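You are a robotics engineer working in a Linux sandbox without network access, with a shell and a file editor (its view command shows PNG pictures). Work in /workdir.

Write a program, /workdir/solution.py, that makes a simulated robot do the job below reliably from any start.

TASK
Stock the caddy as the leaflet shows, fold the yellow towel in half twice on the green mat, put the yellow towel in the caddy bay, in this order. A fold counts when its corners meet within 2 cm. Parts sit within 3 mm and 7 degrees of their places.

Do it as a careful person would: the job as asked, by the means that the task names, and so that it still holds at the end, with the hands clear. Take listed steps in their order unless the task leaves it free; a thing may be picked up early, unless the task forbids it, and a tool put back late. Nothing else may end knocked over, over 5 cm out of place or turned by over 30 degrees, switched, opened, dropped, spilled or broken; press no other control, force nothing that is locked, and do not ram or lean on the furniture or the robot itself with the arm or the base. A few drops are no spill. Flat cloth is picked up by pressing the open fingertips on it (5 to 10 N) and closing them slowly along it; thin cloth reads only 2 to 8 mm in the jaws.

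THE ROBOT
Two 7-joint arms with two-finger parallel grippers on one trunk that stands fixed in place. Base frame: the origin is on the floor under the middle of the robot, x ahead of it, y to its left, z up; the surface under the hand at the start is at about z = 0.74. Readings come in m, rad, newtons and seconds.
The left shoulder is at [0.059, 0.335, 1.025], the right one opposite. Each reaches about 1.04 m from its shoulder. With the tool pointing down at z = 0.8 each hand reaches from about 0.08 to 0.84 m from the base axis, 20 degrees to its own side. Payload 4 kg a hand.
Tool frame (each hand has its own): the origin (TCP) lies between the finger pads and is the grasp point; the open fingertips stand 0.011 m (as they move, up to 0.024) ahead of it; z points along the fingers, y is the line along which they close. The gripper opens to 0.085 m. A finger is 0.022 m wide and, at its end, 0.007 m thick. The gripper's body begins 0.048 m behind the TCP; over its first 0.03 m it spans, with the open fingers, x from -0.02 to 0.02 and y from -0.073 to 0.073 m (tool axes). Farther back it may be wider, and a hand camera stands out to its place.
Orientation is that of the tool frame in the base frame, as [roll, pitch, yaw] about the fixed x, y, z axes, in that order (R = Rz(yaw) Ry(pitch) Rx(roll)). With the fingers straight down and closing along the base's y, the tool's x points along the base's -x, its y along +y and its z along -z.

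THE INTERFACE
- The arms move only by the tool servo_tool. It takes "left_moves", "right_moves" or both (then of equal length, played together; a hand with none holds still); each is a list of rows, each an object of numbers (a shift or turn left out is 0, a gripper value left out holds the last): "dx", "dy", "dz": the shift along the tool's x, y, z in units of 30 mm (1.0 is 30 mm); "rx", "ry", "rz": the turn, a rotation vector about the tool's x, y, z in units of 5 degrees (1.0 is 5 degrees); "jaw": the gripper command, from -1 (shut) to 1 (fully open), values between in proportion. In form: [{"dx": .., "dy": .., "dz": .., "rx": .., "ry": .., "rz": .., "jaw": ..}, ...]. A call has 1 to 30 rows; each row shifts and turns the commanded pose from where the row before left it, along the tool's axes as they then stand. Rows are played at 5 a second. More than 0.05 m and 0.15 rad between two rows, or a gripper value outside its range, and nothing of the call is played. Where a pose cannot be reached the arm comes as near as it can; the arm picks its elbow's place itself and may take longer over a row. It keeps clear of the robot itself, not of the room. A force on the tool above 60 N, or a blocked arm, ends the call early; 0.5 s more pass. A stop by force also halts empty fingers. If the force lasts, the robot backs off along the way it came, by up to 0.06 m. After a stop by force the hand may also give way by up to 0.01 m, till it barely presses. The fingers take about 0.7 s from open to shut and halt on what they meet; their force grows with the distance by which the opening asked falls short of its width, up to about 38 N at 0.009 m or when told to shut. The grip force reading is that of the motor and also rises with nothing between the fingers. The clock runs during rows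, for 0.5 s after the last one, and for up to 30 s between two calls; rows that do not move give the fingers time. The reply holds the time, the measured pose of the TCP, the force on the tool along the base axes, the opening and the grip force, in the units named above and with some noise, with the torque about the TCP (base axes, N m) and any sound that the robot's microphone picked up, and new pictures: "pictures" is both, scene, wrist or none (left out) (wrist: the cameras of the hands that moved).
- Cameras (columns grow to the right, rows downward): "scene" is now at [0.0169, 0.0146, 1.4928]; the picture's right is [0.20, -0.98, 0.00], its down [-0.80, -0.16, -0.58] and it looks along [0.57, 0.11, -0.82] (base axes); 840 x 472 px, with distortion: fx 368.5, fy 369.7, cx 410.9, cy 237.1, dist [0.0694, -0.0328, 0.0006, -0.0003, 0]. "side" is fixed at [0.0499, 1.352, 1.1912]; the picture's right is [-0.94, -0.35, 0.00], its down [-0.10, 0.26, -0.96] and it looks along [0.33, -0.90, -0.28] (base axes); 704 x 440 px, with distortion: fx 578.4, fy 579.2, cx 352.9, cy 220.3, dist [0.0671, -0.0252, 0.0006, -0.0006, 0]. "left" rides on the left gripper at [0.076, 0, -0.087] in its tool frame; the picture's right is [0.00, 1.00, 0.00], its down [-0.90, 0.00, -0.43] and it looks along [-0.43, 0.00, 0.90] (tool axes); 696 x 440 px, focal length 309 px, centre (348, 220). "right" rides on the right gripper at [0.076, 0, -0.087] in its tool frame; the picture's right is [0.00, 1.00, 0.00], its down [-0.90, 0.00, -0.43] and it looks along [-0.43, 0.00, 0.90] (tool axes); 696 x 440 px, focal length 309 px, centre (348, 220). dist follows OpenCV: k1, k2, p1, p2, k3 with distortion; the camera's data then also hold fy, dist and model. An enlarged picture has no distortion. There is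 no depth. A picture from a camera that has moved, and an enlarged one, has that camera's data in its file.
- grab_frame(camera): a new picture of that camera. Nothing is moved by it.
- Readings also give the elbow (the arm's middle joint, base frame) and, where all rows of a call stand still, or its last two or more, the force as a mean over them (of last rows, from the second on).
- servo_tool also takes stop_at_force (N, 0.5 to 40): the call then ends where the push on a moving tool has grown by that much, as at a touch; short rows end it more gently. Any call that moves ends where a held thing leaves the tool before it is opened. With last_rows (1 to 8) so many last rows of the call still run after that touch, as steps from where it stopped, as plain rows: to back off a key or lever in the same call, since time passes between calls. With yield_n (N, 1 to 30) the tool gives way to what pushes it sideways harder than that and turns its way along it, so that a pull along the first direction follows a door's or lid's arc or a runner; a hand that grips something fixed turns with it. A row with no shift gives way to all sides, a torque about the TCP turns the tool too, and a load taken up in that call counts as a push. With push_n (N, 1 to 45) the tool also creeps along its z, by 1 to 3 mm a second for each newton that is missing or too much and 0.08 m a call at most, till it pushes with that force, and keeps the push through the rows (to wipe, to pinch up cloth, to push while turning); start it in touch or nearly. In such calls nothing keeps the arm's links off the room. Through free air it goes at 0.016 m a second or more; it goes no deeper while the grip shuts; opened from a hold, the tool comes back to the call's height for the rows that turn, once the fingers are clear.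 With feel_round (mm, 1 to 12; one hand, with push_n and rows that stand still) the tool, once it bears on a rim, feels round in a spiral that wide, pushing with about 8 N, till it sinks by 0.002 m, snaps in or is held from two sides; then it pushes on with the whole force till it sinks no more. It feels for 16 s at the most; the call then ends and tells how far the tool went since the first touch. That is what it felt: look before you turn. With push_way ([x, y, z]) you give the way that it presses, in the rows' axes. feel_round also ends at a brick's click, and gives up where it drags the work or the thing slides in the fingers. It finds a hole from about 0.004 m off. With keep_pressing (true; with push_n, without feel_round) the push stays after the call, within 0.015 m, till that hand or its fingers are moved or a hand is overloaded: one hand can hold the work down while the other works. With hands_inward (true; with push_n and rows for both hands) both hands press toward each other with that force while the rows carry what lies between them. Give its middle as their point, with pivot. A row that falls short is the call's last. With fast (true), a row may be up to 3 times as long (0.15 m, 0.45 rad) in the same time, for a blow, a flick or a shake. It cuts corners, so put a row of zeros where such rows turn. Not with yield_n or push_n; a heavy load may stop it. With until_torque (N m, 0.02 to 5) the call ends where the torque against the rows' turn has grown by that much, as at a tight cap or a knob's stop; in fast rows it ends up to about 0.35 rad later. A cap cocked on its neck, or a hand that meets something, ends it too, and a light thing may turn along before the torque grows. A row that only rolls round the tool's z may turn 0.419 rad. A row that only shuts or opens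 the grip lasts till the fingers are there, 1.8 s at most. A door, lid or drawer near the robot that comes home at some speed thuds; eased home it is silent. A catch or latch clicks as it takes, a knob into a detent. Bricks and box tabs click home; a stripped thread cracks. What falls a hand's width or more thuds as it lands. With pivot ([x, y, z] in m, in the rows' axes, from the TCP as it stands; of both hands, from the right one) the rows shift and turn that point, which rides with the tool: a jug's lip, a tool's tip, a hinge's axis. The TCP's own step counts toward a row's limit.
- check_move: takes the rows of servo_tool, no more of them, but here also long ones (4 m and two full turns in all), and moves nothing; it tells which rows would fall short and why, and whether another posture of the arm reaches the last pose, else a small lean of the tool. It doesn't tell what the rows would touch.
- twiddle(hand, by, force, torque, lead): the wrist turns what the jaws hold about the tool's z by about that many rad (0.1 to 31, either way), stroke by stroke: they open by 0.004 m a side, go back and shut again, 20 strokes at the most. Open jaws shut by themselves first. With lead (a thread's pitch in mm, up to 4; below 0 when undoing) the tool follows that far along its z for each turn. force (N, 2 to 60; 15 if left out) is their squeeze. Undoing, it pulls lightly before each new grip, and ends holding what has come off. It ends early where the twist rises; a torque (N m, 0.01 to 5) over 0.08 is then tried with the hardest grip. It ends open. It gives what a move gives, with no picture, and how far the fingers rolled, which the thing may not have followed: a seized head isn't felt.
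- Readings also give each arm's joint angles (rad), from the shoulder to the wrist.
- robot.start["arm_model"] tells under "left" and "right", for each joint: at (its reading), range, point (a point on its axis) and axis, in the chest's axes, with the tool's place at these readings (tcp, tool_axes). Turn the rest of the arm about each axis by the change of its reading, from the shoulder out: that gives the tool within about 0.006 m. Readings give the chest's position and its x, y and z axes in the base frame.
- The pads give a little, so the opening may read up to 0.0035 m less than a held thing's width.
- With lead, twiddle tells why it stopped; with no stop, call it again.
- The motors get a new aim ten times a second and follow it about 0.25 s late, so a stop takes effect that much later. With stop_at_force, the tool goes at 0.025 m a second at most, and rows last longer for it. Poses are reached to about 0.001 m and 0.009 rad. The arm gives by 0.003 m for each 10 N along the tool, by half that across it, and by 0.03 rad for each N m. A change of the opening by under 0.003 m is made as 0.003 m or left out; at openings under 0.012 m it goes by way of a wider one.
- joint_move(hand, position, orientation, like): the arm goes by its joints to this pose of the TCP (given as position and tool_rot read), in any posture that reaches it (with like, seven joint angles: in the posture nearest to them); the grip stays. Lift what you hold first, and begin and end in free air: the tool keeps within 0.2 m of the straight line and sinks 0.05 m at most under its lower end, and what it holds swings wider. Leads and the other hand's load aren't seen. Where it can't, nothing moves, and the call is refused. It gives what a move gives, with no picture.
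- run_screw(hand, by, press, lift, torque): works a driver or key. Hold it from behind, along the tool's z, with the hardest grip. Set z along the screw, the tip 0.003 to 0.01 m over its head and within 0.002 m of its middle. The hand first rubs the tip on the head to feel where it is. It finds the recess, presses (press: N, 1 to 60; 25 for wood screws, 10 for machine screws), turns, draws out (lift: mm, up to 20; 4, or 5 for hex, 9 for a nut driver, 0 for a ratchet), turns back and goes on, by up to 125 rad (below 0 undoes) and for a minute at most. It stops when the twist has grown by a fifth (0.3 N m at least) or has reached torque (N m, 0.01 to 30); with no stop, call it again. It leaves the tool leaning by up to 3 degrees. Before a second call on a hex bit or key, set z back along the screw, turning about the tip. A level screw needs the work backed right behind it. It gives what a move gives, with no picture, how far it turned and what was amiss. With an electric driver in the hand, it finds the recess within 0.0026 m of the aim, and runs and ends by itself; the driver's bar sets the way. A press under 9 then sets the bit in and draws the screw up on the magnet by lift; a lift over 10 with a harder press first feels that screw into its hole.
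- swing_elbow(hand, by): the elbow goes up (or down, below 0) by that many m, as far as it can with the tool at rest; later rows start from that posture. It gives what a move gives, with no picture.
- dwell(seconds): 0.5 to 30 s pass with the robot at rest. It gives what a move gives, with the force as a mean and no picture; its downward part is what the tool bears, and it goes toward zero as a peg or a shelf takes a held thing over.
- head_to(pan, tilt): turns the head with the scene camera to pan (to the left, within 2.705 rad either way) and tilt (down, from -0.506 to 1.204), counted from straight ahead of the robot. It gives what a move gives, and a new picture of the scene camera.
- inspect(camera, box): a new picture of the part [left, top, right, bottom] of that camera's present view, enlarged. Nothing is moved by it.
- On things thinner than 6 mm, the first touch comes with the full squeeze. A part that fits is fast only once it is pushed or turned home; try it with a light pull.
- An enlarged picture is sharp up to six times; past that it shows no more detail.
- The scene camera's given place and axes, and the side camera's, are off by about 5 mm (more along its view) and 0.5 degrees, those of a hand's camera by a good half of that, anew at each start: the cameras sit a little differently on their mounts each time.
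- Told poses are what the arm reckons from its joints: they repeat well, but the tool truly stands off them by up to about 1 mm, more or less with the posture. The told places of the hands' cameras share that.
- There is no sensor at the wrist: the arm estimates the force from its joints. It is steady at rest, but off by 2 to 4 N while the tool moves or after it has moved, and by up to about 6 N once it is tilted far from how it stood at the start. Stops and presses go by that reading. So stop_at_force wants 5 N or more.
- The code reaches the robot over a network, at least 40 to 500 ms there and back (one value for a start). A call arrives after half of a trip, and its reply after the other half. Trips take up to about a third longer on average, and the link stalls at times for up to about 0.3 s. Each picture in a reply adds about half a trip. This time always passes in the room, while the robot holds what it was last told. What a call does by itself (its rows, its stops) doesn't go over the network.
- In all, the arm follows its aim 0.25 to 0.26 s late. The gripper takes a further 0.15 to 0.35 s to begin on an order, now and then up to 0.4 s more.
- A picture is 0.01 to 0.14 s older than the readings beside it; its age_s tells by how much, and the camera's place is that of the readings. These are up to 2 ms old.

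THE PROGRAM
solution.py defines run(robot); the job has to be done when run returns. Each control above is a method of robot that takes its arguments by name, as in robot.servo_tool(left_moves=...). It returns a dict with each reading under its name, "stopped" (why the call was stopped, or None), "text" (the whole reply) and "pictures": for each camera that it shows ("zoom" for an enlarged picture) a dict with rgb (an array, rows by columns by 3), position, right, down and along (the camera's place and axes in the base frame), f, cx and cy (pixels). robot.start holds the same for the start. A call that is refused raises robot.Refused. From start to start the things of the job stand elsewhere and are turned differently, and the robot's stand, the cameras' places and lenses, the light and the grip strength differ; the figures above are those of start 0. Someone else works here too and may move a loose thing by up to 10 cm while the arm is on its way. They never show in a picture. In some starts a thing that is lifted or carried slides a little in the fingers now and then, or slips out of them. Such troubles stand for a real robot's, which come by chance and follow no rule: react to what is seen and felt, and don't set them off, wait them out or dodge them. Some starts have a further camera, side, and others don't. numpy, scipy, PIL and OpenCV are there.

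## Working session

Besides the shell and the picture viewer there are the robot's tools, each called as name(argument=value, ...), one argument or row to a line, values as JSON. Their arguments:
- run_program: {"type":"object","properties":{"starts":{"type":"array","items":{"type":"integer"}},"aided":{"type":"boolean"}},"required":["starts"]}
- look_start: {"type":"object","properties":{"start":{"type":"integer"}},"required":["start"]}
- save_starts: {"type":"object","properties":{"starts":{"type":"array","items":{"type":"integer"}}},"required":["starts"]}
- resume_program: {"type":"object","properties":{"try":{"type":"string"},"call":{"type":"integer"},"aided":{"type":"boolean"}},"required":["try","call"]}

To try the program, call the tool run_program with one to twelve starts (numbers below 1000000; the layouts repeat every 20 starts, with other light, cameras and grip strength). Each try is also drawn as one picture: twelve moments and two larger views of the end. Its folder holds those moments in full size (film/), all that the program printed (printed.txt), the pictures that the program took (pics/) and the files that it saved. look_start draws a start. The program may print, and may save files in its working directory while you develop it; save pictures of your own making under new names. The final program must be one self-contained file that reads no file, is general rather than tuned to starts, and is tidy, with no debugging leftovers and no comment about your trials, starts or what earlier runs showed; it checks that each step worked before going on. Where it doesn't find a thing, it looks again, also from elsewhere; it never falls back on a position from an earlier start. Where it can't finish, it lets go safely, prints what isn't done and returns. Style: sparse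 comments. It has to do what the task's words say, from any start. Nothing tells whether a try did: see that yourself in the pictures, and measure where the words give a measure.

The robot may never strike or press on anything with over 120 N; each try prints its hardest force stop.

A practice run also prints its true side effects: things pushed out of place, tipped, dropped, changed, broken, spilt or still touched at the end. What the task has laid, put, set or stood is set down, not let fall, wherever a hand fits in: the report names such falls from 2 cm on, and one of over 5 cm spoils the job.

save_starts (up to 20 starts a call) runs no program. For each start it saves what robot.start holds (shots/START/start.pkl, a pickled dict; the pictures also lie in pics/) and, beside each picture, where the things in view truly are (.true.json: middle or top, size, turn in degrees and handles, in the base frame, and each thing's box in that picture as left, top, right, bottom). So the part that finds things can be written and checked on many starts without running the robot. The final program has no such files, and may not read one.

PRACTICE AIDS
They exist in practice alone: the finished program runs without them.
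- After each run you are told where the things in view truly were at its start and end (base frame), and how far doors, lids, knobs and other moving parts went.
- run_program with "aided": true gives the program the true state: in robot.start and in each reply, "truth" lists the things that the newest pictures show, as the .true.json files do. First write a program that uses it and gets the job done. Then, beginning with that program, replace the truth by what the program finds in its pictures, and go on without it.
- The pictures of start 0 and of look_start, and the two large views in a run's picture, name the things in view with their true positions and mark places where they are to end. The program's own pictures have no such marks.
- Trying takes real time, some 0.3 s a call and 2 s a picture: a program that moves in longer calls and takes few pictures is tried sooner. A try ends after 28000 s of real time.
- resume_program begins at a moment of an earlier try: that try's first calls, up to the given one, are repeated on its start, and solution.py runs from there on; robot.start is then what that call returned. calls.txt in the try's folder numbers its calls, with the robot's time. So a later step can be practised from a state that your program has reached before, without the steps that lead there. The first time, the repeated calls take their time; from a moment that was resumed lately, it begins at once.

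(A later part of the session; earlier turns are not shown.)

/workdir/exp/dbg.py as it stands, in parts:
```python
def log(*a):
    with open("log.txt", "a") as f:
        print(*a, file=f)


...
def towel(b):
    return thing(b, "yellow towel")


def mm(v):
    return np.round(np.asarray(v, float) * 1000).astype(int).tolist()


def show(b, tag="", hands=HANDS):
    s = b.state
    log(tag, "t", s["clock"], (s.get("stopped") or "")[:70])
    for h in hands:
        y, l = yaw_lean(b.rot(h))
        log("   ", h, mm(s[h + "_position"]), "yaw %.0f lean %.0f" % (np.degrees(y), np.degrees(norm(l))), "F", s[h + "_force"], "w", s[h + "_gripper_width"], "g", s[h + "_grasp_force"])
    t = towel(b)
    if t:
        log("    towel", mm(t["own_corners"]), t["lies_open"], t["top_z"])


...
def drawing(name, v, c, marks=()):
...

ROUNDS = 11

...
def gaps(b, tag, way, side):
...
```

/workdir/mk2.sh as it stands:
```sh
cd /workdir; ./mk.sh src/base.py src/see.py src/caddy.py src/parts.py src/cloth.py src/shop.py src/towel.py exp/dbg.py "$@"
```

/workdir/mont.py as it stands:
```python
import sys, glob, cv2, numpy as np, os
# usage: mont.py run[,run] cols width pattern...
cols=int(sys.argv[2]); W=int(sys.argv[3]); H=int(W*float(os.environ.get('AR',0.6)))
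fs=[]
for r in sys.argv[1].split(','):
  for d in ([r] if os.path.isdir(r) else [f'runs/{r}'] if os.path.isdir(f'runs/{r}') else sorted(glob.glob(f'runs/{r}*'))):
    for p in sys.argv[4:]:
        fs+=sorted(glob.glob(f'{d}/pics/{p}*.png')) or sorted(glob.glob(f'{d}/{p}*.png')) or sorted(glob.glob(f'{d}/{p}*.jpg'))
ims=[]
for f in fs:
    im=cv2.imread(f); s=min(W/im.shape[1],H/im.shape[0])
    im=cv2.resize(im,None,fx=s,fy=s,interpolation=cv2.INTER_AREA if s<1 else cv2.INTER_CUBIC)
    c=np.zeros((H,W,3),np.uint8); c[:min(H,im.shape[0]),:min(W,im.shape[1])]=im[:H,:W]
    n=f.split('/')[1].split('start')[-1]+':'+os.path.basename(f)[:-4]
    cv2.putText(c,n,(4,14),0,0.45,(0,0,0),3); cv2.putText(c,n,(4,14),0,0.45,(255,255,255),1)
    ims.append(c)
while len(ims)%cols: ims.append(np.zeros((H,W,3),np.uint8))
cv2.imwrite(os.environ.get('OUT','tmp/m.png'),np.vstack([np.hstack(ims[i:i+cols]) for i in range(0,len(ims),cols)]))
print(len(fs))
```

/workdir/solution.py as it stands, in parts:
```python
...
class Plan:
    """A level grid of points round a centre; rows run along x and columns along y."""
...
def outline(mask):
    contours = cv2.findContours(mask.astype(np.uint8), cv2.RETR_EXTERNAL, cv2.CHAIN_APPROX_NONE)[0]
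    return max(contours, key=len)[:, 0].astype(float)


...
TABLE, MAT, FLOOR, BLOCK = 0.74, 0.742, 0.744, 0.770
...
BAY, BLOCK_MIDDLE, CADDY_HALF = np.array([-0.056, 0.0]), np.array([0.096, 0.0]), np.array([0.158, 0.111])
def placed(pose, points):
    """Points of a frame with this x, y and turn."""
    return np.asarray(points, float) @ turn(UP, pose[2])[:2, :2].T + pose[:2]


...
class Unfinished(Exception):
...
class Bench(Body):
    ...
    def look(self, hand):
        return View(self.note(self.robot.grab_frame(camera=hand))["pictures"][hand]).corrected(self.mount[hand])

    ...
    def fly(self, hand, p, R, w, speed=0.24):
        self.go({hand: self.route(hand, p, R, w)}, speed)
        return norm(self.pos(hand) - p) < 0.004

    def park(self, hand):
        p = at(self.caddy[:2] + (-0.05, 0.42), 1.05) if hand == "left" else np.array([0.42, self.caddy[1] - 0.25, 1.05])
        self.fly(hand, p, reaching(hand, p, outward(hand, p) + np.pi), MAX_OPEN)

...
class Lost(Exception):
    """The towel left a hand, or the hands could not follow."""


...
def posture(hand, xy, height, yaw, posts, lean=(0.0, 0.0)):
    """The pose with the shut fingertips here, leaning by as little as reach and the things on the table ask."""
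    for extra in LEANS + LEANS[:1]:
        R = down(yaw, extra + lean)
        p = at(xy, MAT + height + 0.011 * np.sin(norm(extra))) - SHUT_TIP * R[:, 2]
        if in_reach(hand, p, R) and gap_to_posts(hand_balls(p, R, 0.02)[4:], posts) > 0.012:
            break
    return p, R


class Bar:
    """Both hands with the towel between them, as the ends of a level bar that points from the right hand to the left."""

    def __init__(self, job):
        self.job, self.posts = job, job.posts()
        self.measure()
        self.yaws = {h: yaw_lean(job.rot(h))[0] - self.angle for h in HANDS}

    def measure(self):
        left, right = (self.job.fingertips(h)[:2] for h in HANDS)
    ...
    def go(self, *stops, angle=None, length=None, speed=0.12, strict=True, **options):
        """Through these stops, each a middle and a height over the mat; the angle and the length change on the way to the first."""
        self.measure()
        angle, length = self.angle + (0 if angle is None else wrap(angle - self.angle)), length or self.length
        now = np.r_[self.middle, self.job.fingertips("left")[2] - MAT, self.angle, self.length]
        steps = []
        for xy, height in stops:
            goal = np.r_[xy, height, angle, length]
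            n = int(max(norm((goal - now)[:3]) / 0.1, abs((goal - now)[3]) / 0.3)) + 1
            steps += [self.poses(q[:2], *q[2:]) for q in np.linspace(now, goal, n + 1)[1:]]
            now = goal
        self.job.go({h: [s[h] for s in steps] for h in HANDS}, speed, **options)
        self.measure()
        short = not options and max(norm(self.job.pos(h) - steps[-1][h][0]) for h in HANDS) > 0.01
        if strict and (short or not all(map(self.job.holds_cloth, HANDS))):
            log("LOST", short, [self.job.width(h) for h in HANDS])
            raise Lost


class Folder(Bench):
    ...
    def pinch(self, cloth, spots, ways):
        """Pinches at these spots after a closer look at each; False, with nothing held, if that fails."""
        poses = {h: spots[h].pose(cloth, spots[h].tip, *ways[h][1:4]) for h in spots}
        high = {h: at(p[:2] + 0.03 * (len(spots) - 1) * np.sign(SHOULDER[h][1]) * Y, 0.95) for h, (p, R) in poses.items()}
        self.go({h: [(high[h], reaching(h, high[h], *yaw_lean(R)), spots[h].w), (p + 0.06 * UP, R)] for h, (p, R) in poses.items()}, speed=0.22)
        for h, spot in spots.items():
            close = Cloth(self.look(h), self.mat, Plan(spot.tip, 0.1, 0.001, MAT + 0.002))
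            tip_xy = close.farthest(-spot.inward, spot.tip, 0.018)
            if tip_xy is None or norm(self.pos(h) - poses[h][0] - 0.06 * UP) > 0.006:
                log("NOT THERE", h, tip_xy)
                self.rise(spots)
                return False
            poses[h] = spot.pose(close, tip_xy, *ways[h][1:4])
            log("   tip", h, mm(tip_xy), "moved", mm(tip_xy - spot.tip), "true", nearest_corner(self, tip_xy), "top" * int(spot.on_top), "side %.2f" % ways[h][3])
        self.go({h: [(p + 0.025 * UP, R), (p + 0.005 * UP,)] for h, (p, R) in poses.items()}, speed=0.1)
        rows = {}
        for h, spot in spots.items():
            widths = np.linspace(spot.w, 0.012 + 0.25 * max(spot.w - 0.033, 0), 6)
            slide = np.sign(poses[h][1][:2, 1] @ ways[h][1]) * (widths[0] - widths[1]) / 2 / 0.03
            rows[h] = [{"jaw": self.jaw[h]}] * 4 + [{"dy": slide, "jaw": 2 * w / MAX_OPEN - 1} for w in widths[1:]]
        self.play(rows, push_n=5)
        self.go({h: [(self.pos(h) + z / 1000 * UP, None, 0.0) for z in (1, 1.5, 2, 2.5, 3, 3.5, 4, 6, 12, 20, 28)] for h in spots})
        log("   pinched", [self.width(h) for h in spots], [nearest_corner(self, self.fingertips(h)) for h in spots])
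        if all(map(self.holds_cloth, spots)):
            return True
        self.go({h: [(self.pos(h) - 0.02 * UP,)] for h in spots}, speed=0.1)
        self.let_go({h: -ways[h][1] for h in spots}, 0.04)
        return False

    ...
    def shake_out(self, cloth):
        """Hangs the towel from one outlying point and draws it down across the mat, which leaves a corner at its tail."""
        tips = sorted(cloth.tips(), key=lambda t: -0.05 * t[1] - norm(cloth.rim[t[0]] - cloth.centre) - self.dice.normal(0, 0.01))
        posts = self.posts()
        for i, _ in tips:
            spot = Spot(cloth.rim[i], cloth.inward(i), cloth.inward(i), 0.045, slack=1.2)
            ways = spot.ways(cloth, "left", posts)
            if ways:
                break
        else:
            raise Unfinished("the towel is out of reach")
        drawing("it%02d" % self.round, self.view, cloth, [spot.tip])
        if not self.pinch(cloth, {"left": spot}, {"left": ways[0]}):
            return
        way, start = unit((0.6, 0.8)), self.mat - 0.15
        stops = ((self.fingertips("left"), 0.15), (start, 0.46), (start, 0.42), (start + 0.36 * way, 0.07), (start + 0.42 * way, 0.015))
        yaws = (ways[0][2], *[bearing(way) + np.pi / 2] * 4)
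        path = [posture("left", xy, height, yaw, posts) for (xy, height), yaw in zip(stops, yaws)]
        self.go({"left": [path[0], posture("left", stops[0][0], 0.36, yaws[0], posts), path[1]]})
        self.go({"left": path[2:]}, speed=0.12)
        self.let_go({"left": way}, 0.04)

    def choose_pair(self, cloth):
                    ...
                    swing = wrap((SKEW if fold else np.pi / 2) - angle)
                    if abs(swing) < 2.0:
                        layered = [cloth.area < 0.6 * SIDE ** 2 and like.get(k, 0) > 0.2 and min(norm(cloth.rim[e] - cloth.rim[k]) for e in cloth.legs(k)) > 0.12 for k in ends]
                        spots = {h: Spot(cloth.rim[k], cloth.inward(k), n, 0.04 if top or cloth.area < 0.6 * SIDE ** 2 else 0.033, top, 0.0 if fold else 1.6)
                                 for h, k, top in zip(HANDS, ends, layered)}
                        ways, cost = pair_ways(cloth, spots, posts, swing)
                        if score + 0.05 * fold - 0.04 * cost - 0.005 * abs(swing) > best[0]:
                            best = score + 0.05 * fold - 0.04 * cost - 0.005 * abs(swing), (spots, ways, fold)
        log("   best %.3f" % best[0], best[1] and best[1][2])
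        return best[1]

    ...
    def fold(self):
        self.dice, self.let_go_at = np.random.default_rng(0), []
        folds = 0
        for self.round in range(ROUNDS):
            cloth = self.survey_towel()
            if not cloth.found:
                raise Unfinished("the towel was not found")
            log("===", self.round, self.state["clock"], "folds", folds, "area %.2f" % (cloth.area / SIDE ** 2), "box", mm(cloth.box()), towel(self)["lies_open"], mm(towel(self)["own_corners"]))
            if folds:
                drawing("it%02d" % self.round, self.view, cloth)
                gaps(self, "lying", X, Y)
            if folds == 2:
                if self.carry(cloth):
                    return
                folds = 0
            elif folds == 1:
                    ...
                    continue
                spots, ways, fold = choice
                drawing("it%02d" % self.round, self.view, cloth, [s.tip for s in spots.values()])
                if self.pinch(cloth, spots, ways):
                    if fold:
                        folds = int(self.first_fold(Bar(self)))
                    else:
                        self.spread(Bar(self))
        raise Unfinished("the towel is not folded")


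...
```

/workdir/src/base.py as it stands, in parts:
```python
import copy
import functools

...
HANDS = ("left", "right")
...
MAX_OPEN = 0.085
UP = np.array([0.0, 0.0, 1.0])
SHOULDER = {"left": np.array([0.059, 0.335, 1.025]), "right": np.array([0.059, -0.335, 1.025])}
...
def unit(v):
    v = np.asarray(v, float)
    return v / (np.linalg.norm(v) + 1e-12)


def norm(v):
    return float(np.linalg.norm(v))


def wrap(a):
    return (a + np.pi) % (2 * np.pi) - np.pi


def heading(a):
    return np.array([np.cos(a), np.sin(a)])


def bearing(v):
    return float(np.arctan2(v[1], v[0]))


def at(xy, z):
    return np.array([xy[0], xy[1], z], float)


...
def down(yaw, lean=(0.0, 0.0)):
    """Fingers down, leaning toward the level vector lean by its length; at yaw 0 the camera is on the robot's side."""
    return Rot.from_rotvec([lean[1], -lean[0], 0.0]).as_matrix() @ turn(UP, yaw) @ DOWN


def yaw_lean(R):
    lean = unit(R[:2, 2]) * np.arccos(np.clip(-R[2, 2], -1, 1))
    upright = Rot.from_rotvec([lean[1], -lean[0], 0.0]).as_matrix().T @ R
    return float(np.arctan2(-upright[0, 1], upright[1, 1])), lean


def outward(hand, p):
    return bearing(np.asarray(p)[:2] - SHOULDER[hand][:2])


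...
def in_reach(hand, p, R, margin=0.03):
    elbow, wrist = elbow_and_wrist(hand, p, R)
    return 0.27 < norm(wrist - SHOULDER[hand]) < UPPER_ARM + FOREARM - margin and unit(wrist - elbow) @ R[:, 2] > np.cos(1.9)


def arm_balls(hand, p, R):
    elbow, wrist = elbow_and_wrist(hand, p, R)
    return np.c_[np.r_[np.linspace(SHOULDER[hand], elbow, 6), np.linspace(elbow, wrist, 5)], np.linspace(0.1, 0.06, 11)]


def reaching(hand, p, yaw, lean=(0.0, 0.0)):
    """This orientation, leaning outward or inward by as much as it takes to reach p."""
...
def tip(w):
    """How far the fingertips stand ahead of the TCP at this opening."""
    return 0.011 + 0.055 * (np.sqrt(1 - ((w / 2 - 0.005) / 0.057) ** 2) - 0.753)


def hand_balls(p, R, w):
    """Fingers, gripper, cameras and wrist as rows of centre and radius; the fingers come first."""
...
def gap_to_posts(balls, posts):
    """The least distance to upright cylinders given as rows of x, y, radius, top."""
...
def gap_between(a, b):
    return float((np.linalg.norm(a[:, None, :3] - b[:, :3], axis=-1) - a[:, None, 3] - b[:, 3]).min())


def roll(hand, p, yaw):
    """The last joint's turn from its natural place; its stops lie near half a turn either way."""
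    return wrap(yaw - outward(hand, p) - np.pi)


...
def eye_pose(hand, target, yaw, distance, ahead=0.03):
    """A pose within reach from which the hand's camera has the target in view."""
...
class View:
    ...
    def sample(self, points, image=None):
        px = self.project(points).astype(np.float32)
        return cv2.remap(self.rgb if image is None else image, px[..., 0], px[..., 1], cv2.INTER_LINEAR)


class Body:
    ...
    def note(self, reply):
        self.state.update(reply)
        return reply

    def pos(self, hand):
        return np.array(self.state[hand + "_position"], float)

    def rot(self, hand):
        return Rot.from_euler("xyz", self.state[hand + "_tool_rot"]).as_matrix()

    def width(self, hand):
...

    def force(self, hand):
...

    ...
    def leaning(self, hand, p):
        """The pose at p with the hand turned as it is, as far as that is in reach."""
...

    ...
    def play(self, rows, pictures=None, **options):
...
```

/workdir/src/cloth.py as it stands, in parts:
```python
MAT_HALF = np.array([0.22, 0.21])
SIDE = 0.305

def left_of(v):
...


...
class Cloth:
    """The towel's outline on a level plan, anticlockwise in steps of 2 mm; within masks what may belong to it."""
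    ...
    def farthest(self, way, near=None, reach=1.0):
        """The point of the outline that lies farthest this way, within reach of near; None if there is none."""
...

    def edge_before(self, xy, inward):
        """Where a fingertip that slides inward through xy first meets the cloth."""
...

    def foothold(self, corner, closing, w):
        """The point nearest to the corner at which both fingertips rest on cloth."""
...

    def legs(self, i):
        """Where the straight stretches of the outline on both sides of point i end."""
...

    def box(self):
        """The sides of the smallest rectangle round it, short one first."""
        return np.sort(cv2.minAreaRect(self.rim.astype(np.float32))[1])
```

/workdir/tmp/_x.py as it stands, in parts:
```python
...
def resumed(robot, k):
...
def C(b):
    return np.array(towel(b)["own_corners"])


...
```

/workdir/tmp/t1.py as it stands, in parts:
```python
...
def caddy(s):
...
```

resume_program(
  try="028_start10",
  call=152,
  aided=true,
)

```text
start 10: the program ran to its end; ended at 350 s after 16 calls; force stops 0; side effects: none; picture: runs/029_start10/film.png
truly, at the start (base frame, m): mix oil bottle middle [0.46, -0.238, 0.789], turned -170.0 degrees; mix oil bottle middle [0.539, -0.357, 0.789], turned 48.0 degrees; fuel stabilizer bottle middle [0.474, -0.36, 0.796], turned -10.0 degrees; grease jar middle [0.371, -0.373, 0.769], turned 135.0 degrees; plug socket middle [0.271, -0.398, 0.771], turned -79.0 degrees; long spark plug middle [0.31, -0.232, 0.787], turned 0.0 degrees; long spark plug middle [0.31, -0.28, 0.787], turned 0.0 degrees; tire gauge middle [0.31, -0.328, 0.808], turned 0.0 degrees; yellow towel middle [0.5, 0.298, 0.766], its own corners [[0.487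, 0.302, 0.743], [0.51, 0.2, 0.781], [0.452, 0.229, 0.75], [0.556, 0.335, 0.743]], 20% lying open; green mat top [0.45, 0.285, 0.742], turned -90.0 degrees; caddy bay top [0.369, -0.06, 0.744], turned -90.0 degrees; tractor caddy middle [0.425, -0.06, 0.757], turned -90.0 degrees; leaflet middle [0.789, -0.165, 0.873], turned -93.0 degrees
truly, at the end (base frame, m): mix oil bottle middle [0.46, -0.238, 0.789], turned -170.0 degrees; mix oil bottle middle [0.539, -0.357, 0.789], turned 48.0 degrees; fuel stabilizer bottle middle [0.474, -0.36, 0.796], turned -10.0 degrees; grease jar middle [0.371, -0.373, 0.769], turned 135.0 degrees; plug socket middle [0.271, -0.398, 0.771], turned -79.0 degrees; long spark plug middle [0.31, -0.232, 0.787], turned 0.0 degrees; long spark plug middle [0.31, -0.28, 0.787], turned 0.0 degrees; tire gauge middle [0.31, -0.328, 0.808], turned 0.0 degrees; yellow towel middle [0.35, -0.068, 0.751], its own corners [[0.417, -0.157, 0.745], [0.429, -0.138, 0.745], [0.411, -0.143, 0.757], [0.404, -0.14, 0.745]], 27% lying open; green mat top [0.45, 0.285, 0.742], turned -90.0 degrees; caddy bay top [0.369, -0.06, 0.744], turned -90.0 degrees; tractor caddy middle [0.425, -0.06, 0.757], turned -90.0 degrees; leaflet middle [0.789, -0.165, 0.873], turned -93.0 degrees
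```

```bash
cd /workdir && d=$(ls -d runs/*_start10 | tail -1); echo $d; cat $d/log.txt; AR=0.75 python3 mont.py $d 4 440 z it
```

```text
runs/029_start10
box [159, 167] [305, 295] [298, 135]
   ways [('left', np.float64(-93.0), -0.45), ('right', np.float64(87.0), 0.6)]
   grabbed [0.0029, 0.0036]
grabbed [[2, 1, 0], [2, 3, -1], [-2, -2, -1], [0, 0, 0]]
   gaps hung max 29 [(3, [0, 0, 72]), (0, [-6, -22, 73]), (1, [-8, -9, 74]), (2, [-10, -12, 97])]
tips [448, -125, 951] [[459, -151, 815], [461, -138, 816], [463, -141, 839], [453, -129, 814]]
   gaps placed max 23 [(0, [0, 0, 3]), (1, [-10, 19, 3]), (3, [13, 17, 3]), (2, [7, 14, 14])]
   gaps released max 25 [(0, [0, 0, 3]), (1, [-12, 19, 3]), (3, [13, 17, 3]), (2, [6, 14, 15])]
   gaps end max 25 [(0, [0, 0, 3]), (1, [12, 19, 3]), (3, [-13, 17, 3]), (2, [-6, 14, 15])]
4
```

View /workdir/tmp/m.png

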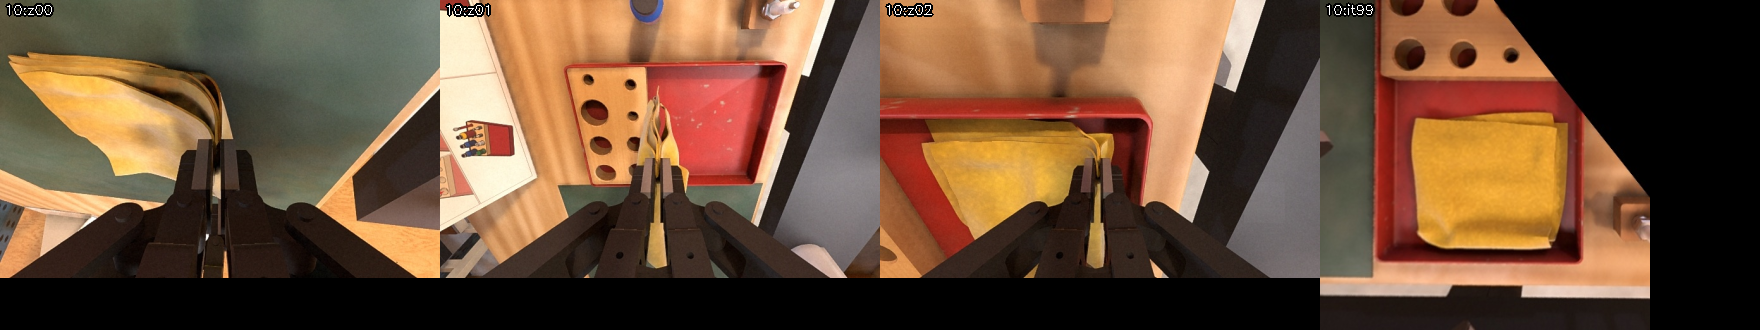

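```bash
cd /workdir && cp src/towel.py tmp/towel_old.py && python3 - <<'E'
s=open('src/cloth.py').read()
s=s[:s.index('    def box(self):')]+'''    def quad(self):
        """The corners, anticlockwise, of the four straight lines along the middle parts of the outline's sides."""
        angle = np.radians(cv2.minAreaRect(self.rim.astype(np.float32))[2])
        ends = [np.argmax(self.rim @ heading(angle + np.pi / 4 + k * np.pi / 2)) for k in range(4)]
        lines = []
        for i, j in zip(np.roll(ends, 1), ends):
            n = max((j - i) % len(self.rim), 5)
            vx, vy, x, y = cv2.fitLine(np.roll(self.rim, -i, 0)[n // 8:n - n // 8].astype(np.float32), cv2.DIST_L1, 0, 1e-4, 1e-4).ravel()
            lines.append(np.cross((x, y, 1), (x + vx, y + vy, 1)))
        corners = np.cross(lines, np.roll(lines, -1, 0))
        return corners[:, :2] / (corners[:, 2:] + 1e-12)

    def flaws(self):
        """How far the outline stays short of each of these corners, and how far it strays from the lines at most."""
        quad = self.quad()
        stray = max(abs(cv2.pointPolygonTest(quad.astype(np.float32), tuple(map(float, p)), True)) for p in self.rim)
        return np.linalg.norm(self.rim - quad[:, None], axis=-1).min(1), stray

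    def reach(self, xy, way, lanes):
        """How far the cloth reaches this way from xy, as the median over lanes given by their shifts from xy."""
        found = []
        for shift in lanes:
            d = self.rim - xy - shift
            found += [(d @ way)[np.abs(d @ left_of(way)) < 0.002].max(initial=-1)]
        return float(np.median(found))

    def box(self):
        """The sides of the smallest rectangle round it, short one first."""
        return np.sort(cv2.minAreaRect(self.rim.astype(np.float32))[1])
'''
open('src/cloth.py','w').write(s)
E
cat > src/towel.py <<'E'


X, Y = np.eye(2)
SHUT_TIP = 0.024
SKEW = 0.25
LEANS = sorted((l for l in np.mgrid[-1.12:1.13:0.07, -1.12:1.13:0.07].reshape(2, -1).T if norm(l) < 1.13), key=norm)
SIDE_LEANS = np.array([0, 0.05, -0.05, 0.1, -0.1, 0.15, -0.15, 0.2, -0.2, 0.3, -0.3, 0.45, -0.45, 0.6, -0.6, 0.8, -0.8])


class Lost(Exception):
    """The towel left a hand, or the hands could not follow."""


class Grip:
    """A pinch with one fingertip set down at xy and the other w farther along closing.

    Level fingertips on the cloth take the top layer alone. Tilted, the first one ploughs in from outside an edge and takes every layer.
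    """

    def __init__(self, xy, closing, w, tilt=0.0):
        self.xy, self.closing, self.w, self.tilt = xy, closing, w, tilt

    def pose(self):
        R = down(self.yaw, self.tilt * self.closing + self.side * heading(self.yaw))
        across = R[:, 1] * np.sign(R[:2, 1] @ self.closing)
        return at(self.xy, MAT + 0.0065 * self.tilt + 0.011 * abs(np.sin(self.side))) + self.w / 2 * across - tip(self.w) * R[:, 2], R

    def ways(self, hand, posts, swing=0.0, cost=0.0, side_cost=1.0):
        """Copies for each yaw and side lean in which the hand can pinch so and then turn by swing."""
        found = []
        for yaw in bearing(self.closing) + np.array([1, -1]) * np.pi / 2:
            r = roll(hand, self.xy, yaw)
            if abs(r) > 2.7 or abs(r + swing) > 2.7 - 0.3 * min(abs(swing), 1):
                continue
            for side in SIDE_LEANS:
                way = copy.copy(self)
                way.yaw, way.side, way.cost = yaw, side, cost + side_cost * abs(side) + 0.02 * abs(r) + max(0, abs(r) - 2.4)
                p, R = way.pose()
                if in_reach(hand, p, R, 0.02) and in_reach(hand, p + 0.07 * UP, R, 0.02) and gap_to_posts(hand_balls(p, R, self.w), posts) > 0.005:
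                    way.balls = np.r_[hand_balls(p, R, self.w), arm_balls(hand, p, R)]
                    found.append(way)
        return found


def best_pair(lefts, rights):
    """The cheapest grips that keep the two arms apart, and their cost."""
    for f, g in sorted(itertools.product(lefts, rights), key=lambda t: t[0].cost + t[1].cost)[:2000]:
        if gap_between(f.balls, g.balls) > 0.015:
            return {"left": f, "right": g}, f.cost + g.cost
    return None, np.inf


def foot(cloth, grip, tip_xy):
    """Where the first fingertip goes for a grip at this tip of the outline."""
    if grip.tilt:
        return cloth.edge_before(tip_xy + 0.014 * grip.inward, grip.closing) - 0.005 * grip.closing
    return cloth.foothold(tip_xy, grip.closing, grip.w) - grip.w / 2 * grip.closing


def tip_grips(cloth, i, closing, slack, on_top, hand, posts, swing=0.0):
    """Ways to pinch point i of the outline, closing up to slack off this direction."""
    found = []
    for off in np.radians(np.arange(-90, 91, 15)):
        grip = Grip(None, heading(bearing(closing) + off), 0.042, 0.0 if on_top else 0.06)
        if abs(off) < slack and grip.closing @ cloth.inward(i) > 0.3:
            grip.tip, grip.inward = cloth.rim[i], cloth.inward(i)
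            grip.xy = foot(cloth, grip, grip.tip)
            found += grip.ways(hand, posts, swing, 0.5 * abs(off), 0.4 if on_top else 1.0)
    return found


def posture(hand, xy, height, yaw, posts, lean=(0.0, 0.0)):
    """The pose with the shut fingertips here, leaning by as little as reach and the things on the table ask."""
    for extra in LEANS + LEANS[:1]:
        R = down(yaw, extra + lean)
        p = at(xy, MAT + height + 0.011 * np.sin(norm(extra))) - SHUT_TIP * R[:, 2]
        if in_reach(hand, p, R) and gap_to_posts(hand_balls(p, R, 0.02)[4:], posts) > 0.012:
            break
    return p, R


class Bar:
    """Both hands with the towel between them, as the ends of a level bar that points from the right hand to the left."""

    def __init__(self, job):
        self.job, self.posts = job, job.posts()
        self.measure()
        self.yaws = {h: yaw_lean(job.rot(h))[0] - self.angle for h in HANDS}

    def measure(self):
        left, right = (self.job.fingertips(h)[:2] for h in HANDS)
        self.middle, self.length, self.angle = (left + right) / 2, norm(left - right), bearing(left - right)

    def poses(self, xy, height, angle, length):
        for apart in np.arange(0, 0.6, 0.05):
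            poses = {h: posture(h, xy + s * length / 2 * heading(angle), height, self.yaws[h] + angle, self.posts, -s * apart * heading(angle))
                     for h, s in zip(HANDS, (1, -1))}
            if gap_between(*(hand_balls(*poses[h], 0.02) for h in HANDS)) > 0.02:
                break
        return poses

    def go(self, *stops, angle=None, length=None, speed=0.12, strict=True, **options):
        """Through these stops, each a middle and a height over the mat; the angle and the length change on the way to the first."""
        self.measure()
        angle, length = self.angle + (0 if angle is None else wrap(angle - self.angle)), length or self.length
        now = np.r_[self.middle, self.job.fingertips("left")[2] - MAT, self.angle, self.length]
        steps = []
        for xy, height in stops:
            goal = np.r_[xy, height, angle, length]
            n = int(max(norm((goal - now)[:3]) / 0.1, abs((goal - now)[3]) / 0.3)) + 1
            steps += [self.poses(q[:2], *q[2:]) for q in np.linspace(now, goal, n + 1)[1:]]
            now = goal
        self.job.go({h: [s[h] for s in steps] for h in HANDS}, speed, **options)
        self.measure()
        short = not options and max(norm(self.job.pos(h) - steps[-1][h][0]) for h in HANDS) > 0.01
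        if strict and (short or not all(map(self.job.holds_cloth, HANDS))):
            log("LOST", short, [self.job.width(h) for h in HANDS])
            raise Lost

    def lay(self, end, way, drop, drag, low):
        """Draws the cloth, which hangs by drop, down along way until the fingertips are at end; its tail is dragged by about drag."""
        start = end - (drop + drag) * way
        self.go((start, drop + 0.008), (start + (0.04 + drag) * way, drop - 0.02 - 0.7 * drag), (end - 0.03 * way, low + 0.022), (end, low), speed=0.08)


class Spreader(Bench):
    """Gets the towel to lie flat on the mat."""

    def fingertips(self, hand):
        return self.pos(hand) + SHUT_TIP * self.rot(hand)[:, 2]

    def holds_cloth(self, hand):
        return self.jaw[hand] < -0.99 and self.width(hand) > 0.0003

    def survey_towel(self):
        way = heading(outward("left", self.mat))
        aside = np.array([min(self.mat[0], 0.45), self.mat[1] - 0.45, 1.05])
        self.go({"left": [(at(self.mat - 0.12 * way, 1.12), down(bearing(-way), 0.42 * way), MAX_OPEN)],
                 "right": [(aside, down(outward("right", aside) + np.pi), 0.04)]}, speed=0.24)
        self.view = self.look("left")
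        return Cloth(self.view, self.mat, Plan(self.mat, 0.36, 0.0015, MAT + 0.003))

    def close_look(self, hand, xy, half):
        return Cloth(self.look(hand), self.mat, Plan(xy, half, 0.001, MAT + 0.002))

    def hover(self, grips):
        poses = {h: grip.pose() for h, grip in grips.items()}
        high = {h: at(p[:2] + 0.03 * (len(grips) - 1) * np.sign(SHOULDER[h][1]) * Y, 0.95) for h, (p, R) in poses.items()}
        self.go({h: [(high[h], reaching(h, high[h], *yaw_lean(R)), grips[h].w), (p + 0.07 * UP, R)] for h, (p, R) in poses.items()}, speed=0.22)
        if max(norm(self.pos(h) - p - 0.07 * UP) for h, (p, R) in poses.items()) > 0.006:
            log("NOT THERE")
            raise Lost

    def pinch(self, grips):
        poses = {h: grip.pose() for h, grip in grips.items()}
        self.go({h: [(p + 0.03 * UP, R), (p + 0.007 * UP,)] for h, (p, R) in poses.items()}, speed=0.1)
        rows = {}
        for h, grip in grips.items():
            widths = np.linspace(grip.w, 0.014, 6)
            slide = bool(grip.tilt) * np.sign(poses[h][1][:2, 1] @ grip.closing) * (widths[0] - widths[1]) / 2 / 0.03
            rows[h] = [{"jaw": self.jaw[h]}] * 4 + [{"dy": slide, "jaw": 2 * w / MAX_OPEN - 1} for w in widths[1:]]
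        self.play(rows, push_n=5)
        log("   down", [round(1000 * (self.fingertips(h)[2] - MAT), 1) for h in grips], [round(self.force(h)[2], 1) for h in grips], [grips[h].side for h in grips])
        self.go({h: [(self.pos(h) + z / 1000 * UP, None, 0.0) for z in (1, 1.5, 2, 2.5, 3, 3.5, 4, 6, 12, 20, 28)] for h in grips})
        log("   pinched", [self.width(h) for h in grips])
        if not all(map(self.holds_cloth, grips)):
            self.go({h: [(self.pos(h) - 0.02 * UP,)] for h in grips}, speed=0.1)
            self.let_go({h: -grip.closing for h, grip in grips.items()}, 0.02, 0.03)
            raise Lost

    def pinch_tips(self, grips):
        self.hover(grips)
        for h, grip in grips.items():
            close = self.close_look(h, grip.tip, 0.1)
            found = [xy for xy in (close.farthest(-grip.inward, grip.tip, reach) for reach in (0.02, 0.05)) if xy is not None]
            if not found:
                log("NO TIP")
                raise Lost
            grip.xy = foot(close, grip, found[0])
        self.pinch(grips)

    def rise(self, hands):
        self.go({h: [self.leaning(h, at(self.pos(h)[:2] + k * np.sign(SHOULDER[h][1]) * Y, max(self.pos(h)[2], z))) for k, z in ((0, 0.88), (0.03, 0.96))] for h in hands})

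    def let_go(self, ways, w, sweep):
        """Opens toward each hand's way and strokes on along it, so that the pinched ridge lies down flat."""
        start = {h: self.pos(h) for h in ways}
        self.go({h: [(start[h] + at(way * w * k / 4, 0), None, w * k / 2) for k in (1, 2)] + [(None,)] * 2 for h, way in ways.items()})
        self.go({h: [self.leaning(h, start[h] + at(way * (w / 2 + k * sweep), z)) for k, z in ((1, 0), (1.3, 0.05))] for h, way in ways.items()}, speed=0.06)
        self.let_go_at = [p[:2] for p in start.values()]
        self.rise(ways)

    def shake_out(self, cloth, on_top):
        """Hangs the towel from one outlying point and draws it down across the mat, which leaves a corner at its tail."""
        tips = sorted(cloth.tips(), key=lambda t: -0.05 * t[1] - norm(cloth.rim[t[0]] - cloth.centre) - self.dice.normal(0, 0.01))
        posts = self.posts()
        for i, _ in tips:
            grips = tip_grips(cloth, i, cloth.inward(i), 1.2, on_top, "left", posts)
            if grips:
                break
        else:
            raise Unfinished("the towel is out of reach")
        grip = min(grips, key=lambda g: g.cost)
        drawing("it%02d" % self.round, self.view, cloth, [grip.tip])
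        self.pinch_tips({"left": grip})
        way, start = unit((0.6, 0.8)), self.mat - 0.15
        stops = ((start, 0.46), (start, 0.42), (start + 0.36 * way, 0.07), (start + 0.42 * way, 0.01))
        path = [posture("left", xy, height, bearing(way) + np.pi / 2, posts) for xy, height in stops]
        self.go({"left": [posture("left", self.fingertips("left"), height, grip.yaw, posts) for height in (0.15, 0.36)] + path[:1]})
        self.go({"left": path[1:]}, speed=0.12)
        self.let_go({"left": way}, 0.03, 0.02)

    def choose_pair(self, cloth):
        """Grips at two points that likely lie on one edge of the towel, and whether these are its corners."""
        posts, like = self.posts(), dict(cloth.tips())
        pairs = [(i, j) for i in like for j in like if i != j]
        for i in [i for i in like if like[i] > 0.2]:
            after, before = cloth.legs(i)
            pairs += [(i, after), (before, i)]
        options = []
        for i, j in pairs:
            d, stray, q = norm(cloth.rim[i] - cloth.rim[j]), cloth.stray(i, j), [like.get(k, 0.0) for k in (i, j)]
            stale = sum(norm(cloth.rim[k] - xy) < 0.07 for k in (i, j) for xy in self.let_go_at)
            if d > 0.11 and (j - i) % len(cloth.rim) < len(cloth.rim) / 2:
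                score = 0.12 * sum(np.sqrt(q)) + 0.5 * min(d, 0.62 - d) - (2 - 1.5 * np.sqrt(min(q))) * stray - 0.06 * stale
                options.append((score + self.dice.normal(0, 0.002 * self.round), i, j, cloth.area > 0.7 * AREA and 0.275 < d < 0.335 and stray < 0.015))
        best = (0.1, None, False)
        for score, i, j, clean in sorted(options)[::-1]:
            if score < best[0]:
                break
            for ends in ((i, j), (j, i)):
                swing = wrap(np.pi / 2 - bearing(cloth.rim[ends[0]] - cloth.rim[ends[1]]))
                if abs(swing) < 2.0:
                    layered = [cloth.area < 0.6 * AREA and like.get(k, 0) > 0.2 and min(norm(cloth.rim[e] - cloth.rim[k]) for e in cloth.legs(k)) > 0.12 for k in ends]
                    grips, cost = best_pair(*(tip_grips(cloth, k, left_of(cloth.rim[j] - cloth.rim[i]), 1.6, top, h, posts, swing) for h, k, top in zip(HANDS, ends, layered)))
                    if score - 0.04 * cost - 0.005 * abs(swing) > best[0]:
                        best = score - 0.04 * cost - 0.005 * abs(swing), grips, clean
        log("   best %.3f" % best[0], best[2])
        return best[1:]

    def lay_out(self, bar, length=None):
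        """Lays whatever hangs from the hands down away from the robot, so that its free edge ends up within easy reach."""
        start = np.array([max(self.mat[0] - 0.23, 0.28), self.mat[1] - 0.015])
        bar.go((bar.middle, 0.36), length=length, strict=False)
        bar.go((start, 0.36), angle=np.pi / 2, strict=False)
        bar.go((start, 0.32), (start + 0.26 * X, 0.07), (start + 0.32 * X, 0.02), (start + 0.335 * X, 0.006), strict=False)
        self.let_go({h: X for h in HANDS}, 0.016, 0.05)

    def spread(self, grips, taut):
        self.pinch_tips(grips)
        bar = Bar(self)
        bar.go((bar.middle, 0.16), (bar.middle, 0.36), length=bar.length - 0.004, speed=0.15)
        if not taut:
            bar.go((np.array([max(self.mat[0] - 0.19, 0.3), self.mat[1]]), 0.37), angle=np.pi / 2, speed=0.15)
            bar.go((bar.middle, 0.37), length=0.44, stop_at_force=5)
            log("   taut", mm(bar.length))
        self.lay_out(bar, bar.length - 0.006 * (not taut))

    def smooth(self, corner, centre):
        """Strokes a curled corner flat."""
        way, posts = unit(corner - centre), self.posts()
        yaw = min(bearing(way) + np.array([1, -1]) * np.pi / 2, key=lambda y: abs(roll("left", corner, y)))
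        path = [(*posture("left", corner + d * way, height, yaw, posts), 0.0) for d, height in ((-0.08, 0.18), (-0.08, 0.03), (-0.07, 0.0045), (0.005, 0.0045), (0.015, 0.04))]
        self.go({"left": path[:2]})
        self.go({"left": path[2:]}, speed=0.07)
        self.rise(["left"])

    def recover(self):
        """Puts down whatever the hands still hold and lifts them clear."""
        if any(map(self.holds_cloth, HANDS)):
            held = [h for h in HANDS if self.jaw[h] < -0.99]
            if len(held) == 2:
                return self.lay_out(Bar(self))
        self.rise([h for h in HANDS if self.pos(h)[2] < 0.95] or HANDS)


class Folder(Spreader):
    """Folds the flat towel by lifting it along the fold line and laying the hanging halves down on each other."""

    def line_grips(self, quad, swing_to, insets):
        """Top grips at both ends of a line that halves the quad, closing across that line."""
        posts, best = self.posts(), (None, np.inf)
        for k in range(4):
            a, b, c, d = np.roll(quad, k, 0)
            ends = (a + b) / 2, (c + d) / 2
            swing = wrap(swing_to - bearing(ends[0] - ends[1]))
            if abs(swing) < 2.0 and norm(ends[0] - ends[1]) < 1.3 * norm(a - b):
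                closing = -left_of(unit(ends[0] - ends[1]))
                ways = [Grip(xy + inset * unit(quad.mean(0) - xy) - 0.022 * closing, closing, 0.044).ways(h, posts, swing, 0.03 * abs(swing), 1.0 if inset > 0.01 else 10.0)
                        for h, xy, inset in zip(HANDS, ends, insets)]
                best = min(best, best_pair(*ways), key=lambda t: t[1])
        return best[0]

    def centre_grip(self, hand, grip, inset, shift):
        """Moves a hovering grip to the middle of its edge, but for shift along its closing direction; returns the edge's length."""
        inward = left_of(grip.closing) * (-1 if hand == "left" else 1)
        xy = grip.xy + grip.w / 2 * grip.closing
        cloth = self.close_look(hand, xy, 0.2)
        if not cloth.found:
            raise Lost
        edge = xy - inward * cloth.reach(xy, -inward, np.outer(np.linspace(-0.025, 0.025, 6), grip.closing))
        ahead, behind = (cloth.reach(edge, s * grip.closing, np.outer(np.linspace(0.012, 0.05, 8), inward)) for s in (1, -1))
        middle = edge + inset * inward + ((ahead - behind) / 2 + shift) * grip.closing
        log("   centre", hand, "moved", mm([(middle - xy) @ grip.closing, (middle - xy) @ inward]), "edge", mm(ahead + behind))
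        if norm(middle - xy) > 0.025:
            raise Lost
        grip.xy = middle - grip.w / 2 * grip.closing
        return ahead + behind

    def first_fold(self, grips):
        self.hover(grips)
        span = np.mean([self.centre_grip(h, grips[h], 0.021, -0.0035) for h in HANDS])
        self.pinch(grips)
        bar, way, drop = Bar(self), -left_of(heading(SKEW)), span / 2 - 0.017
        end = np.array([np.clip(0.56, self.mat[0] - 0.02, self.mat[0] + 0.04), self.mat[1] - 0.13])
        bar.go((bar.middle, drop + 0.03), speed=0.1)
        bar.go((end - (drop + 0.04) * way, drop + 0.03), angle=SKEW, speed=0.1)
        bar.lay(end, way, drop, 0.04, 0.008)
        self.let_go({h: way for h in HANDS}, 0.016, 0.025)
        gaps(self, "fold1", way, heading(SKEW))

    def bare_lower_layer(self, grip):
        """Draws the top layer's edge back from under the left hand, whose grip can then take the layer below."""
        inward = -left_of(grip.closing)
        for _ in range(3):
            before, (p, R) = grip.xy, grip.pose()
            rest = {"left": [(p + at(0.021 * inward, z),) for z in (0.03, 0.008)]}
            self.go(rest, speed=0.1)
            still = {"jaw": self.jaw["left"]}
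            self.play({"left": [still] * 4 + [dict(still, dx=np.sign(R[:2, 0] @ inward) * 0.0045 / 0.03)] * 4}, push_n=4)
            log("   dragged", round(1000 * (self.fingertips("left")[2] - MAT), 1), round(self.force("left")[2], 1))
            self.go({"left": [(self.pos("left") + 0.02 * UP,), (p + 0.07 * UP, R)]}, speed=0.1)
            self.centre_grip("left", grip, -0.004, 0.002)
            if (grip.xy - before) @ inward < 0.003:
                break

    def second_fold(self, grips):
        self.hover(grips)
        span = self.centre_grip("left", grips["left"], -0.004, 0.002)
        gaps(self, "before drag", -left_of(heading(SKEW)), heading(SKEW))
        self.bare_lower_layer(grips["left"])
        gaps(self, "after drag", -left_of(heading(SKEW)), heading(SKEW))
        zoom(self, "left", "zb%02d" % self.round)
        self.centre_grip("right", grips["right"], 0.021, 0.002)
        self.pinch(grips)
        bar, self.drop = Bar(self), span / 2 - 0.015
        end = np.array([max(self.mat[0] - 0.16, 0.4), self.mat[1] - 0.09])
        bar.go((bar.middle, self.drop + 0.03), speed=0.1)
        bar.go((end + (self.drop + 0.04) * X, self.drop + 0.03), angle=np.pi / 2, speed=0.1)
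        bar.lay(end, -X, self.drop, 0.04, 0.011)
        self.ridges = {h: self.fingertips(h)[:2] for h in HANDS}
        self.let_go({h: -X for h in HANDS}, 0.02, 0.0)
        gaps(self, "fold2", -X, Y)

    def carry(self):
        """Takes the folded towel by the ridges that the last fold left, and lays it in the bay."""
        posts = self.posts()
        grips, _ = best_pair(*(Grip(self.ridges[h] - 0.027 * X, X, 0.038, 0.15).ways(h, posts) for h in HANDS))
        self.hover(grips)
        zoom(self, "left", "zc%02d" % self.round)
        self.pinch(grips)
        bar, way, high = Bar(self), -heading(self.caddy[2]), self.drop + 0.07
        end = placed(self.caddy, BAY + (-0.066, 0.01))
        bar.go((bar.middle + 0.03 * X, 0.08), (bar.middle + 0.1 * X, self.drop + 0.02), (bar.middle + 0.1 * X, high), speed=0.1)
        middle = end - 0.07 * way
        bar.go((np.array([middle[0], bar.middle[1]]), high), (middle, high), (end - (self.drop + 0.008) * way, high), angle=self.caddy[2] + np.pi / 2, speed=0.1)
        bar.lay(end, way, self.drop, 0.008, 0.013)
        self.let_go({h: way for h in HANDS}, 0.016, 0.0)
        gaps(self, "bay", -X, Y)

    def fold(self):
        self.dice, self.let_go_at = np.random.default_rng(0), []
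        folds = smoothed = 0
        for self.round in range(ROUNDS):
            cloth = self.survey_towel()
            if not cloth.found:
                raise Unfinished("the towel was not found")
            quad, (short, stray), share = cloth.quad(), cloth.flaws(), cloth.area / AREA
            log("===", self.round, self.state["clock"], "folds", folds, "area %.2f" % share, "box", mm(cloth.box()), "short", mm(np.minimum(short, 1)), "stray", mm(stray), towel(self)["lies_open"], mm(towel(self)["own_corners"]))
            drawing("it%02d" % self.round, self.view, cloth)
            done, folds = folds, 0
            try:
                if done == 2 and share < 0.34:
                    return self.carry()
                if done == 1 and 0.45 < share < 0.6 and stray < 0.015:
                    grips = self.line_grips(quad, np.pi / 2, (-0.004, 0.021))
                    if grips:
                        self.second_fold(grips)
                        folds = 2
                        continue
                if share > 0.95 and short.max() < 0.009 and stray < 0.012:
                    grips = self.line_grips(quad, SKEW, (0.021, 0.021))
                    if grips:
                        self.first_fold(grips)
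                        folds = 1
                        continue
                if share > 0.88 and 0.009 <= short.max() < 0.05 and not smoothed:
                    for corner in quad[short >= 0.009]:
                        self.smooth(corner, cloth.centre)
                    smoothed = 1
                    continue
                smoothed = 0
                grips, taut = self.choose_pair(cloth) if self.let_go_at else (None, False)
                if grips:
                    drawing("it%02d" % self.round, self.view, cloth, [g.tip for g in grips.values()])
                    self.spread(grips, taut)
                else:
                    self.shake_out(cloth, done > 0 or self.round and self.dice.random() < 0.4)
            except Lost:
                self.recover()
        raise Unfinished("the towel is not folded")
E
sed -i 's/^SIDE = 0.305/AREA = 0.295 * 0.32/' src/cloth.py && sed -i 's/^import functools/import functools\nimport itertools/' src/base.py && cat >> exp/dbg.py <<'E'


def zoom(b, h, name, box=(98, 60, 598, 380)):
    r = b.note(b.robot.inspect(camera=h, box=list(box)))
    cv2.imwrite(name + ".jpg", r["pictures"]["zoom"]["rgb"][:, :, ::-1])
E
sed -i 's/^ROUNDS = 11/ROUNDS = 12/' exp/dbg.py; grep -n "SIDE\b" src/*.py exp/dbg.py; cat > exp/u9.py <<'E'


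def run(robot):
    b = resumed(robot, 10)
    b.fold()
    bay = at(placed(b.caddy, BAY), FLOOR)
    b.park("right")
    b.fly("left", *eye_pose("left", bay, outward("left", bay) + np.pi, 0.2, 0.0), MAX_OPEN)
    cv2.imwrite("it99.jpg", b.look("left").sample(Plan(bay, 0.19, 0.001, 0.75).points)[::-1, ::-1, ::-1])
E
cat > mk3.sh <<'E'
#!/bin/sh
cat exp/res.py "$1" > tmp/_x.py && ./mk2.sh tmp/_x.py
E
./mk3.sh exp/u9.py; python3 -m pyflakes solution.py 2>/dev/null | head
```

```text
(no output)
```

resume_program(
  try="021_start10",
  call=116,
  aided=true,
)

```text
start 10: the program crashed; ended at 625 s after 184 calls; force stops 2, the hardest at 60 N; side effects: none; picture: runs/030_start10/film.png
truly, at the start (base frame, m): mix oil bottle middle [0.46, -0.238, 0.789], turned -170.0 degrees; mix oil bottle middle [0.539, -0.357, 0.789], turned 48.0 degrees; fuel stabilizer bottle middle [0.474, -0.36, 0.796], turned -10.0 degrees; grease jar middle [0.371, -0.373, 0.769], turned 135.0 degrees; plug socket middle [0.271, -0.398, 0.771], turned -79.0 degrees; long spark plug middle [0.31, -0.232, 0.787], turned 0.0 degrees; long spark plug middle [0.31, -0.28, 0.787], turned 0.0 degrees; tire gauge middle [0.31, -0.328, 0.808], turned 0.0 degrees; yellow towel middle [0.5, 0.298, 0.766], its own corners [[0.487, 0.302, 0.743], [0.51, 0.2, 0.781], [0.452, 0.229, 0.75], [0.556, 0.335, 0.743]], 20% lying open; green mat top [0.45, 0.285, 0.742], turned -90.0 degrees; caddy bay top [0.369, -0.06, 0.744], turned -90.0 degrees; tractor caddy middle [0.425, -0.06, 0.757], turned -90.0 degrees; leaflet middle [0.789, -0.165, 0.873], turned -93.0 degrees
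truly, at the end (base frame, m): mix oil bottle middle [0.46, -0.238, 0.789], turned -170.0 degrees; mix oil bottle middle [0.539, -0.357, 0.789], turned 48.0 degrees; fuel stabilizer bottle middle [0.474, -0.36, 0.796], turned -10.0 degrees; grease jar middle [0.371, -0.373, 0.769], turned 135.0 degrees; plug socket middle [0.271, -0.398, 0.771], turned -79.0 degrees; long spark plug middle [0.31, -0.232, 0.787], turned 0.0 degrees; long spark plug middle [0.31, -0.28, 0.787], turned 0.0 degrees; tire gauge middle [0.31, -0.328, 0.808], turned 0.0 degrees; yellow towel middle [0.502, 0.267, 0.746], its own corners [[0.359, 0.422, 0.749], [0.637, 0.425, 0.756], [0.654, 0.121, 0.755], [0.375, 0.11, 0.76]], 90% lying open; green mat top [0.45, 0.285, 0.742], turned -90.0 degrees; caddy bay top [0.369, -0.06, 0.744], turned -90.0 degrees; leaflet middle [0.789, -0.165, 0.873], turned -93.0 degrees; tractor caddy middle [0.425, -0.06, 0.757], turned -90.0 degrees; starter pawl box middle [0.35, 0.65, 0.75], turned 7.0 degrees
Traceback (most recent call last):
  File "solution.py", line 1432, in run
    b.fold()
    ~~~~~~^^
  File "solution.py", line 1297, in fold
    raise Unfinished("the towel is not folded")
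<run_path>.Unfinished: the towel is not folded
```

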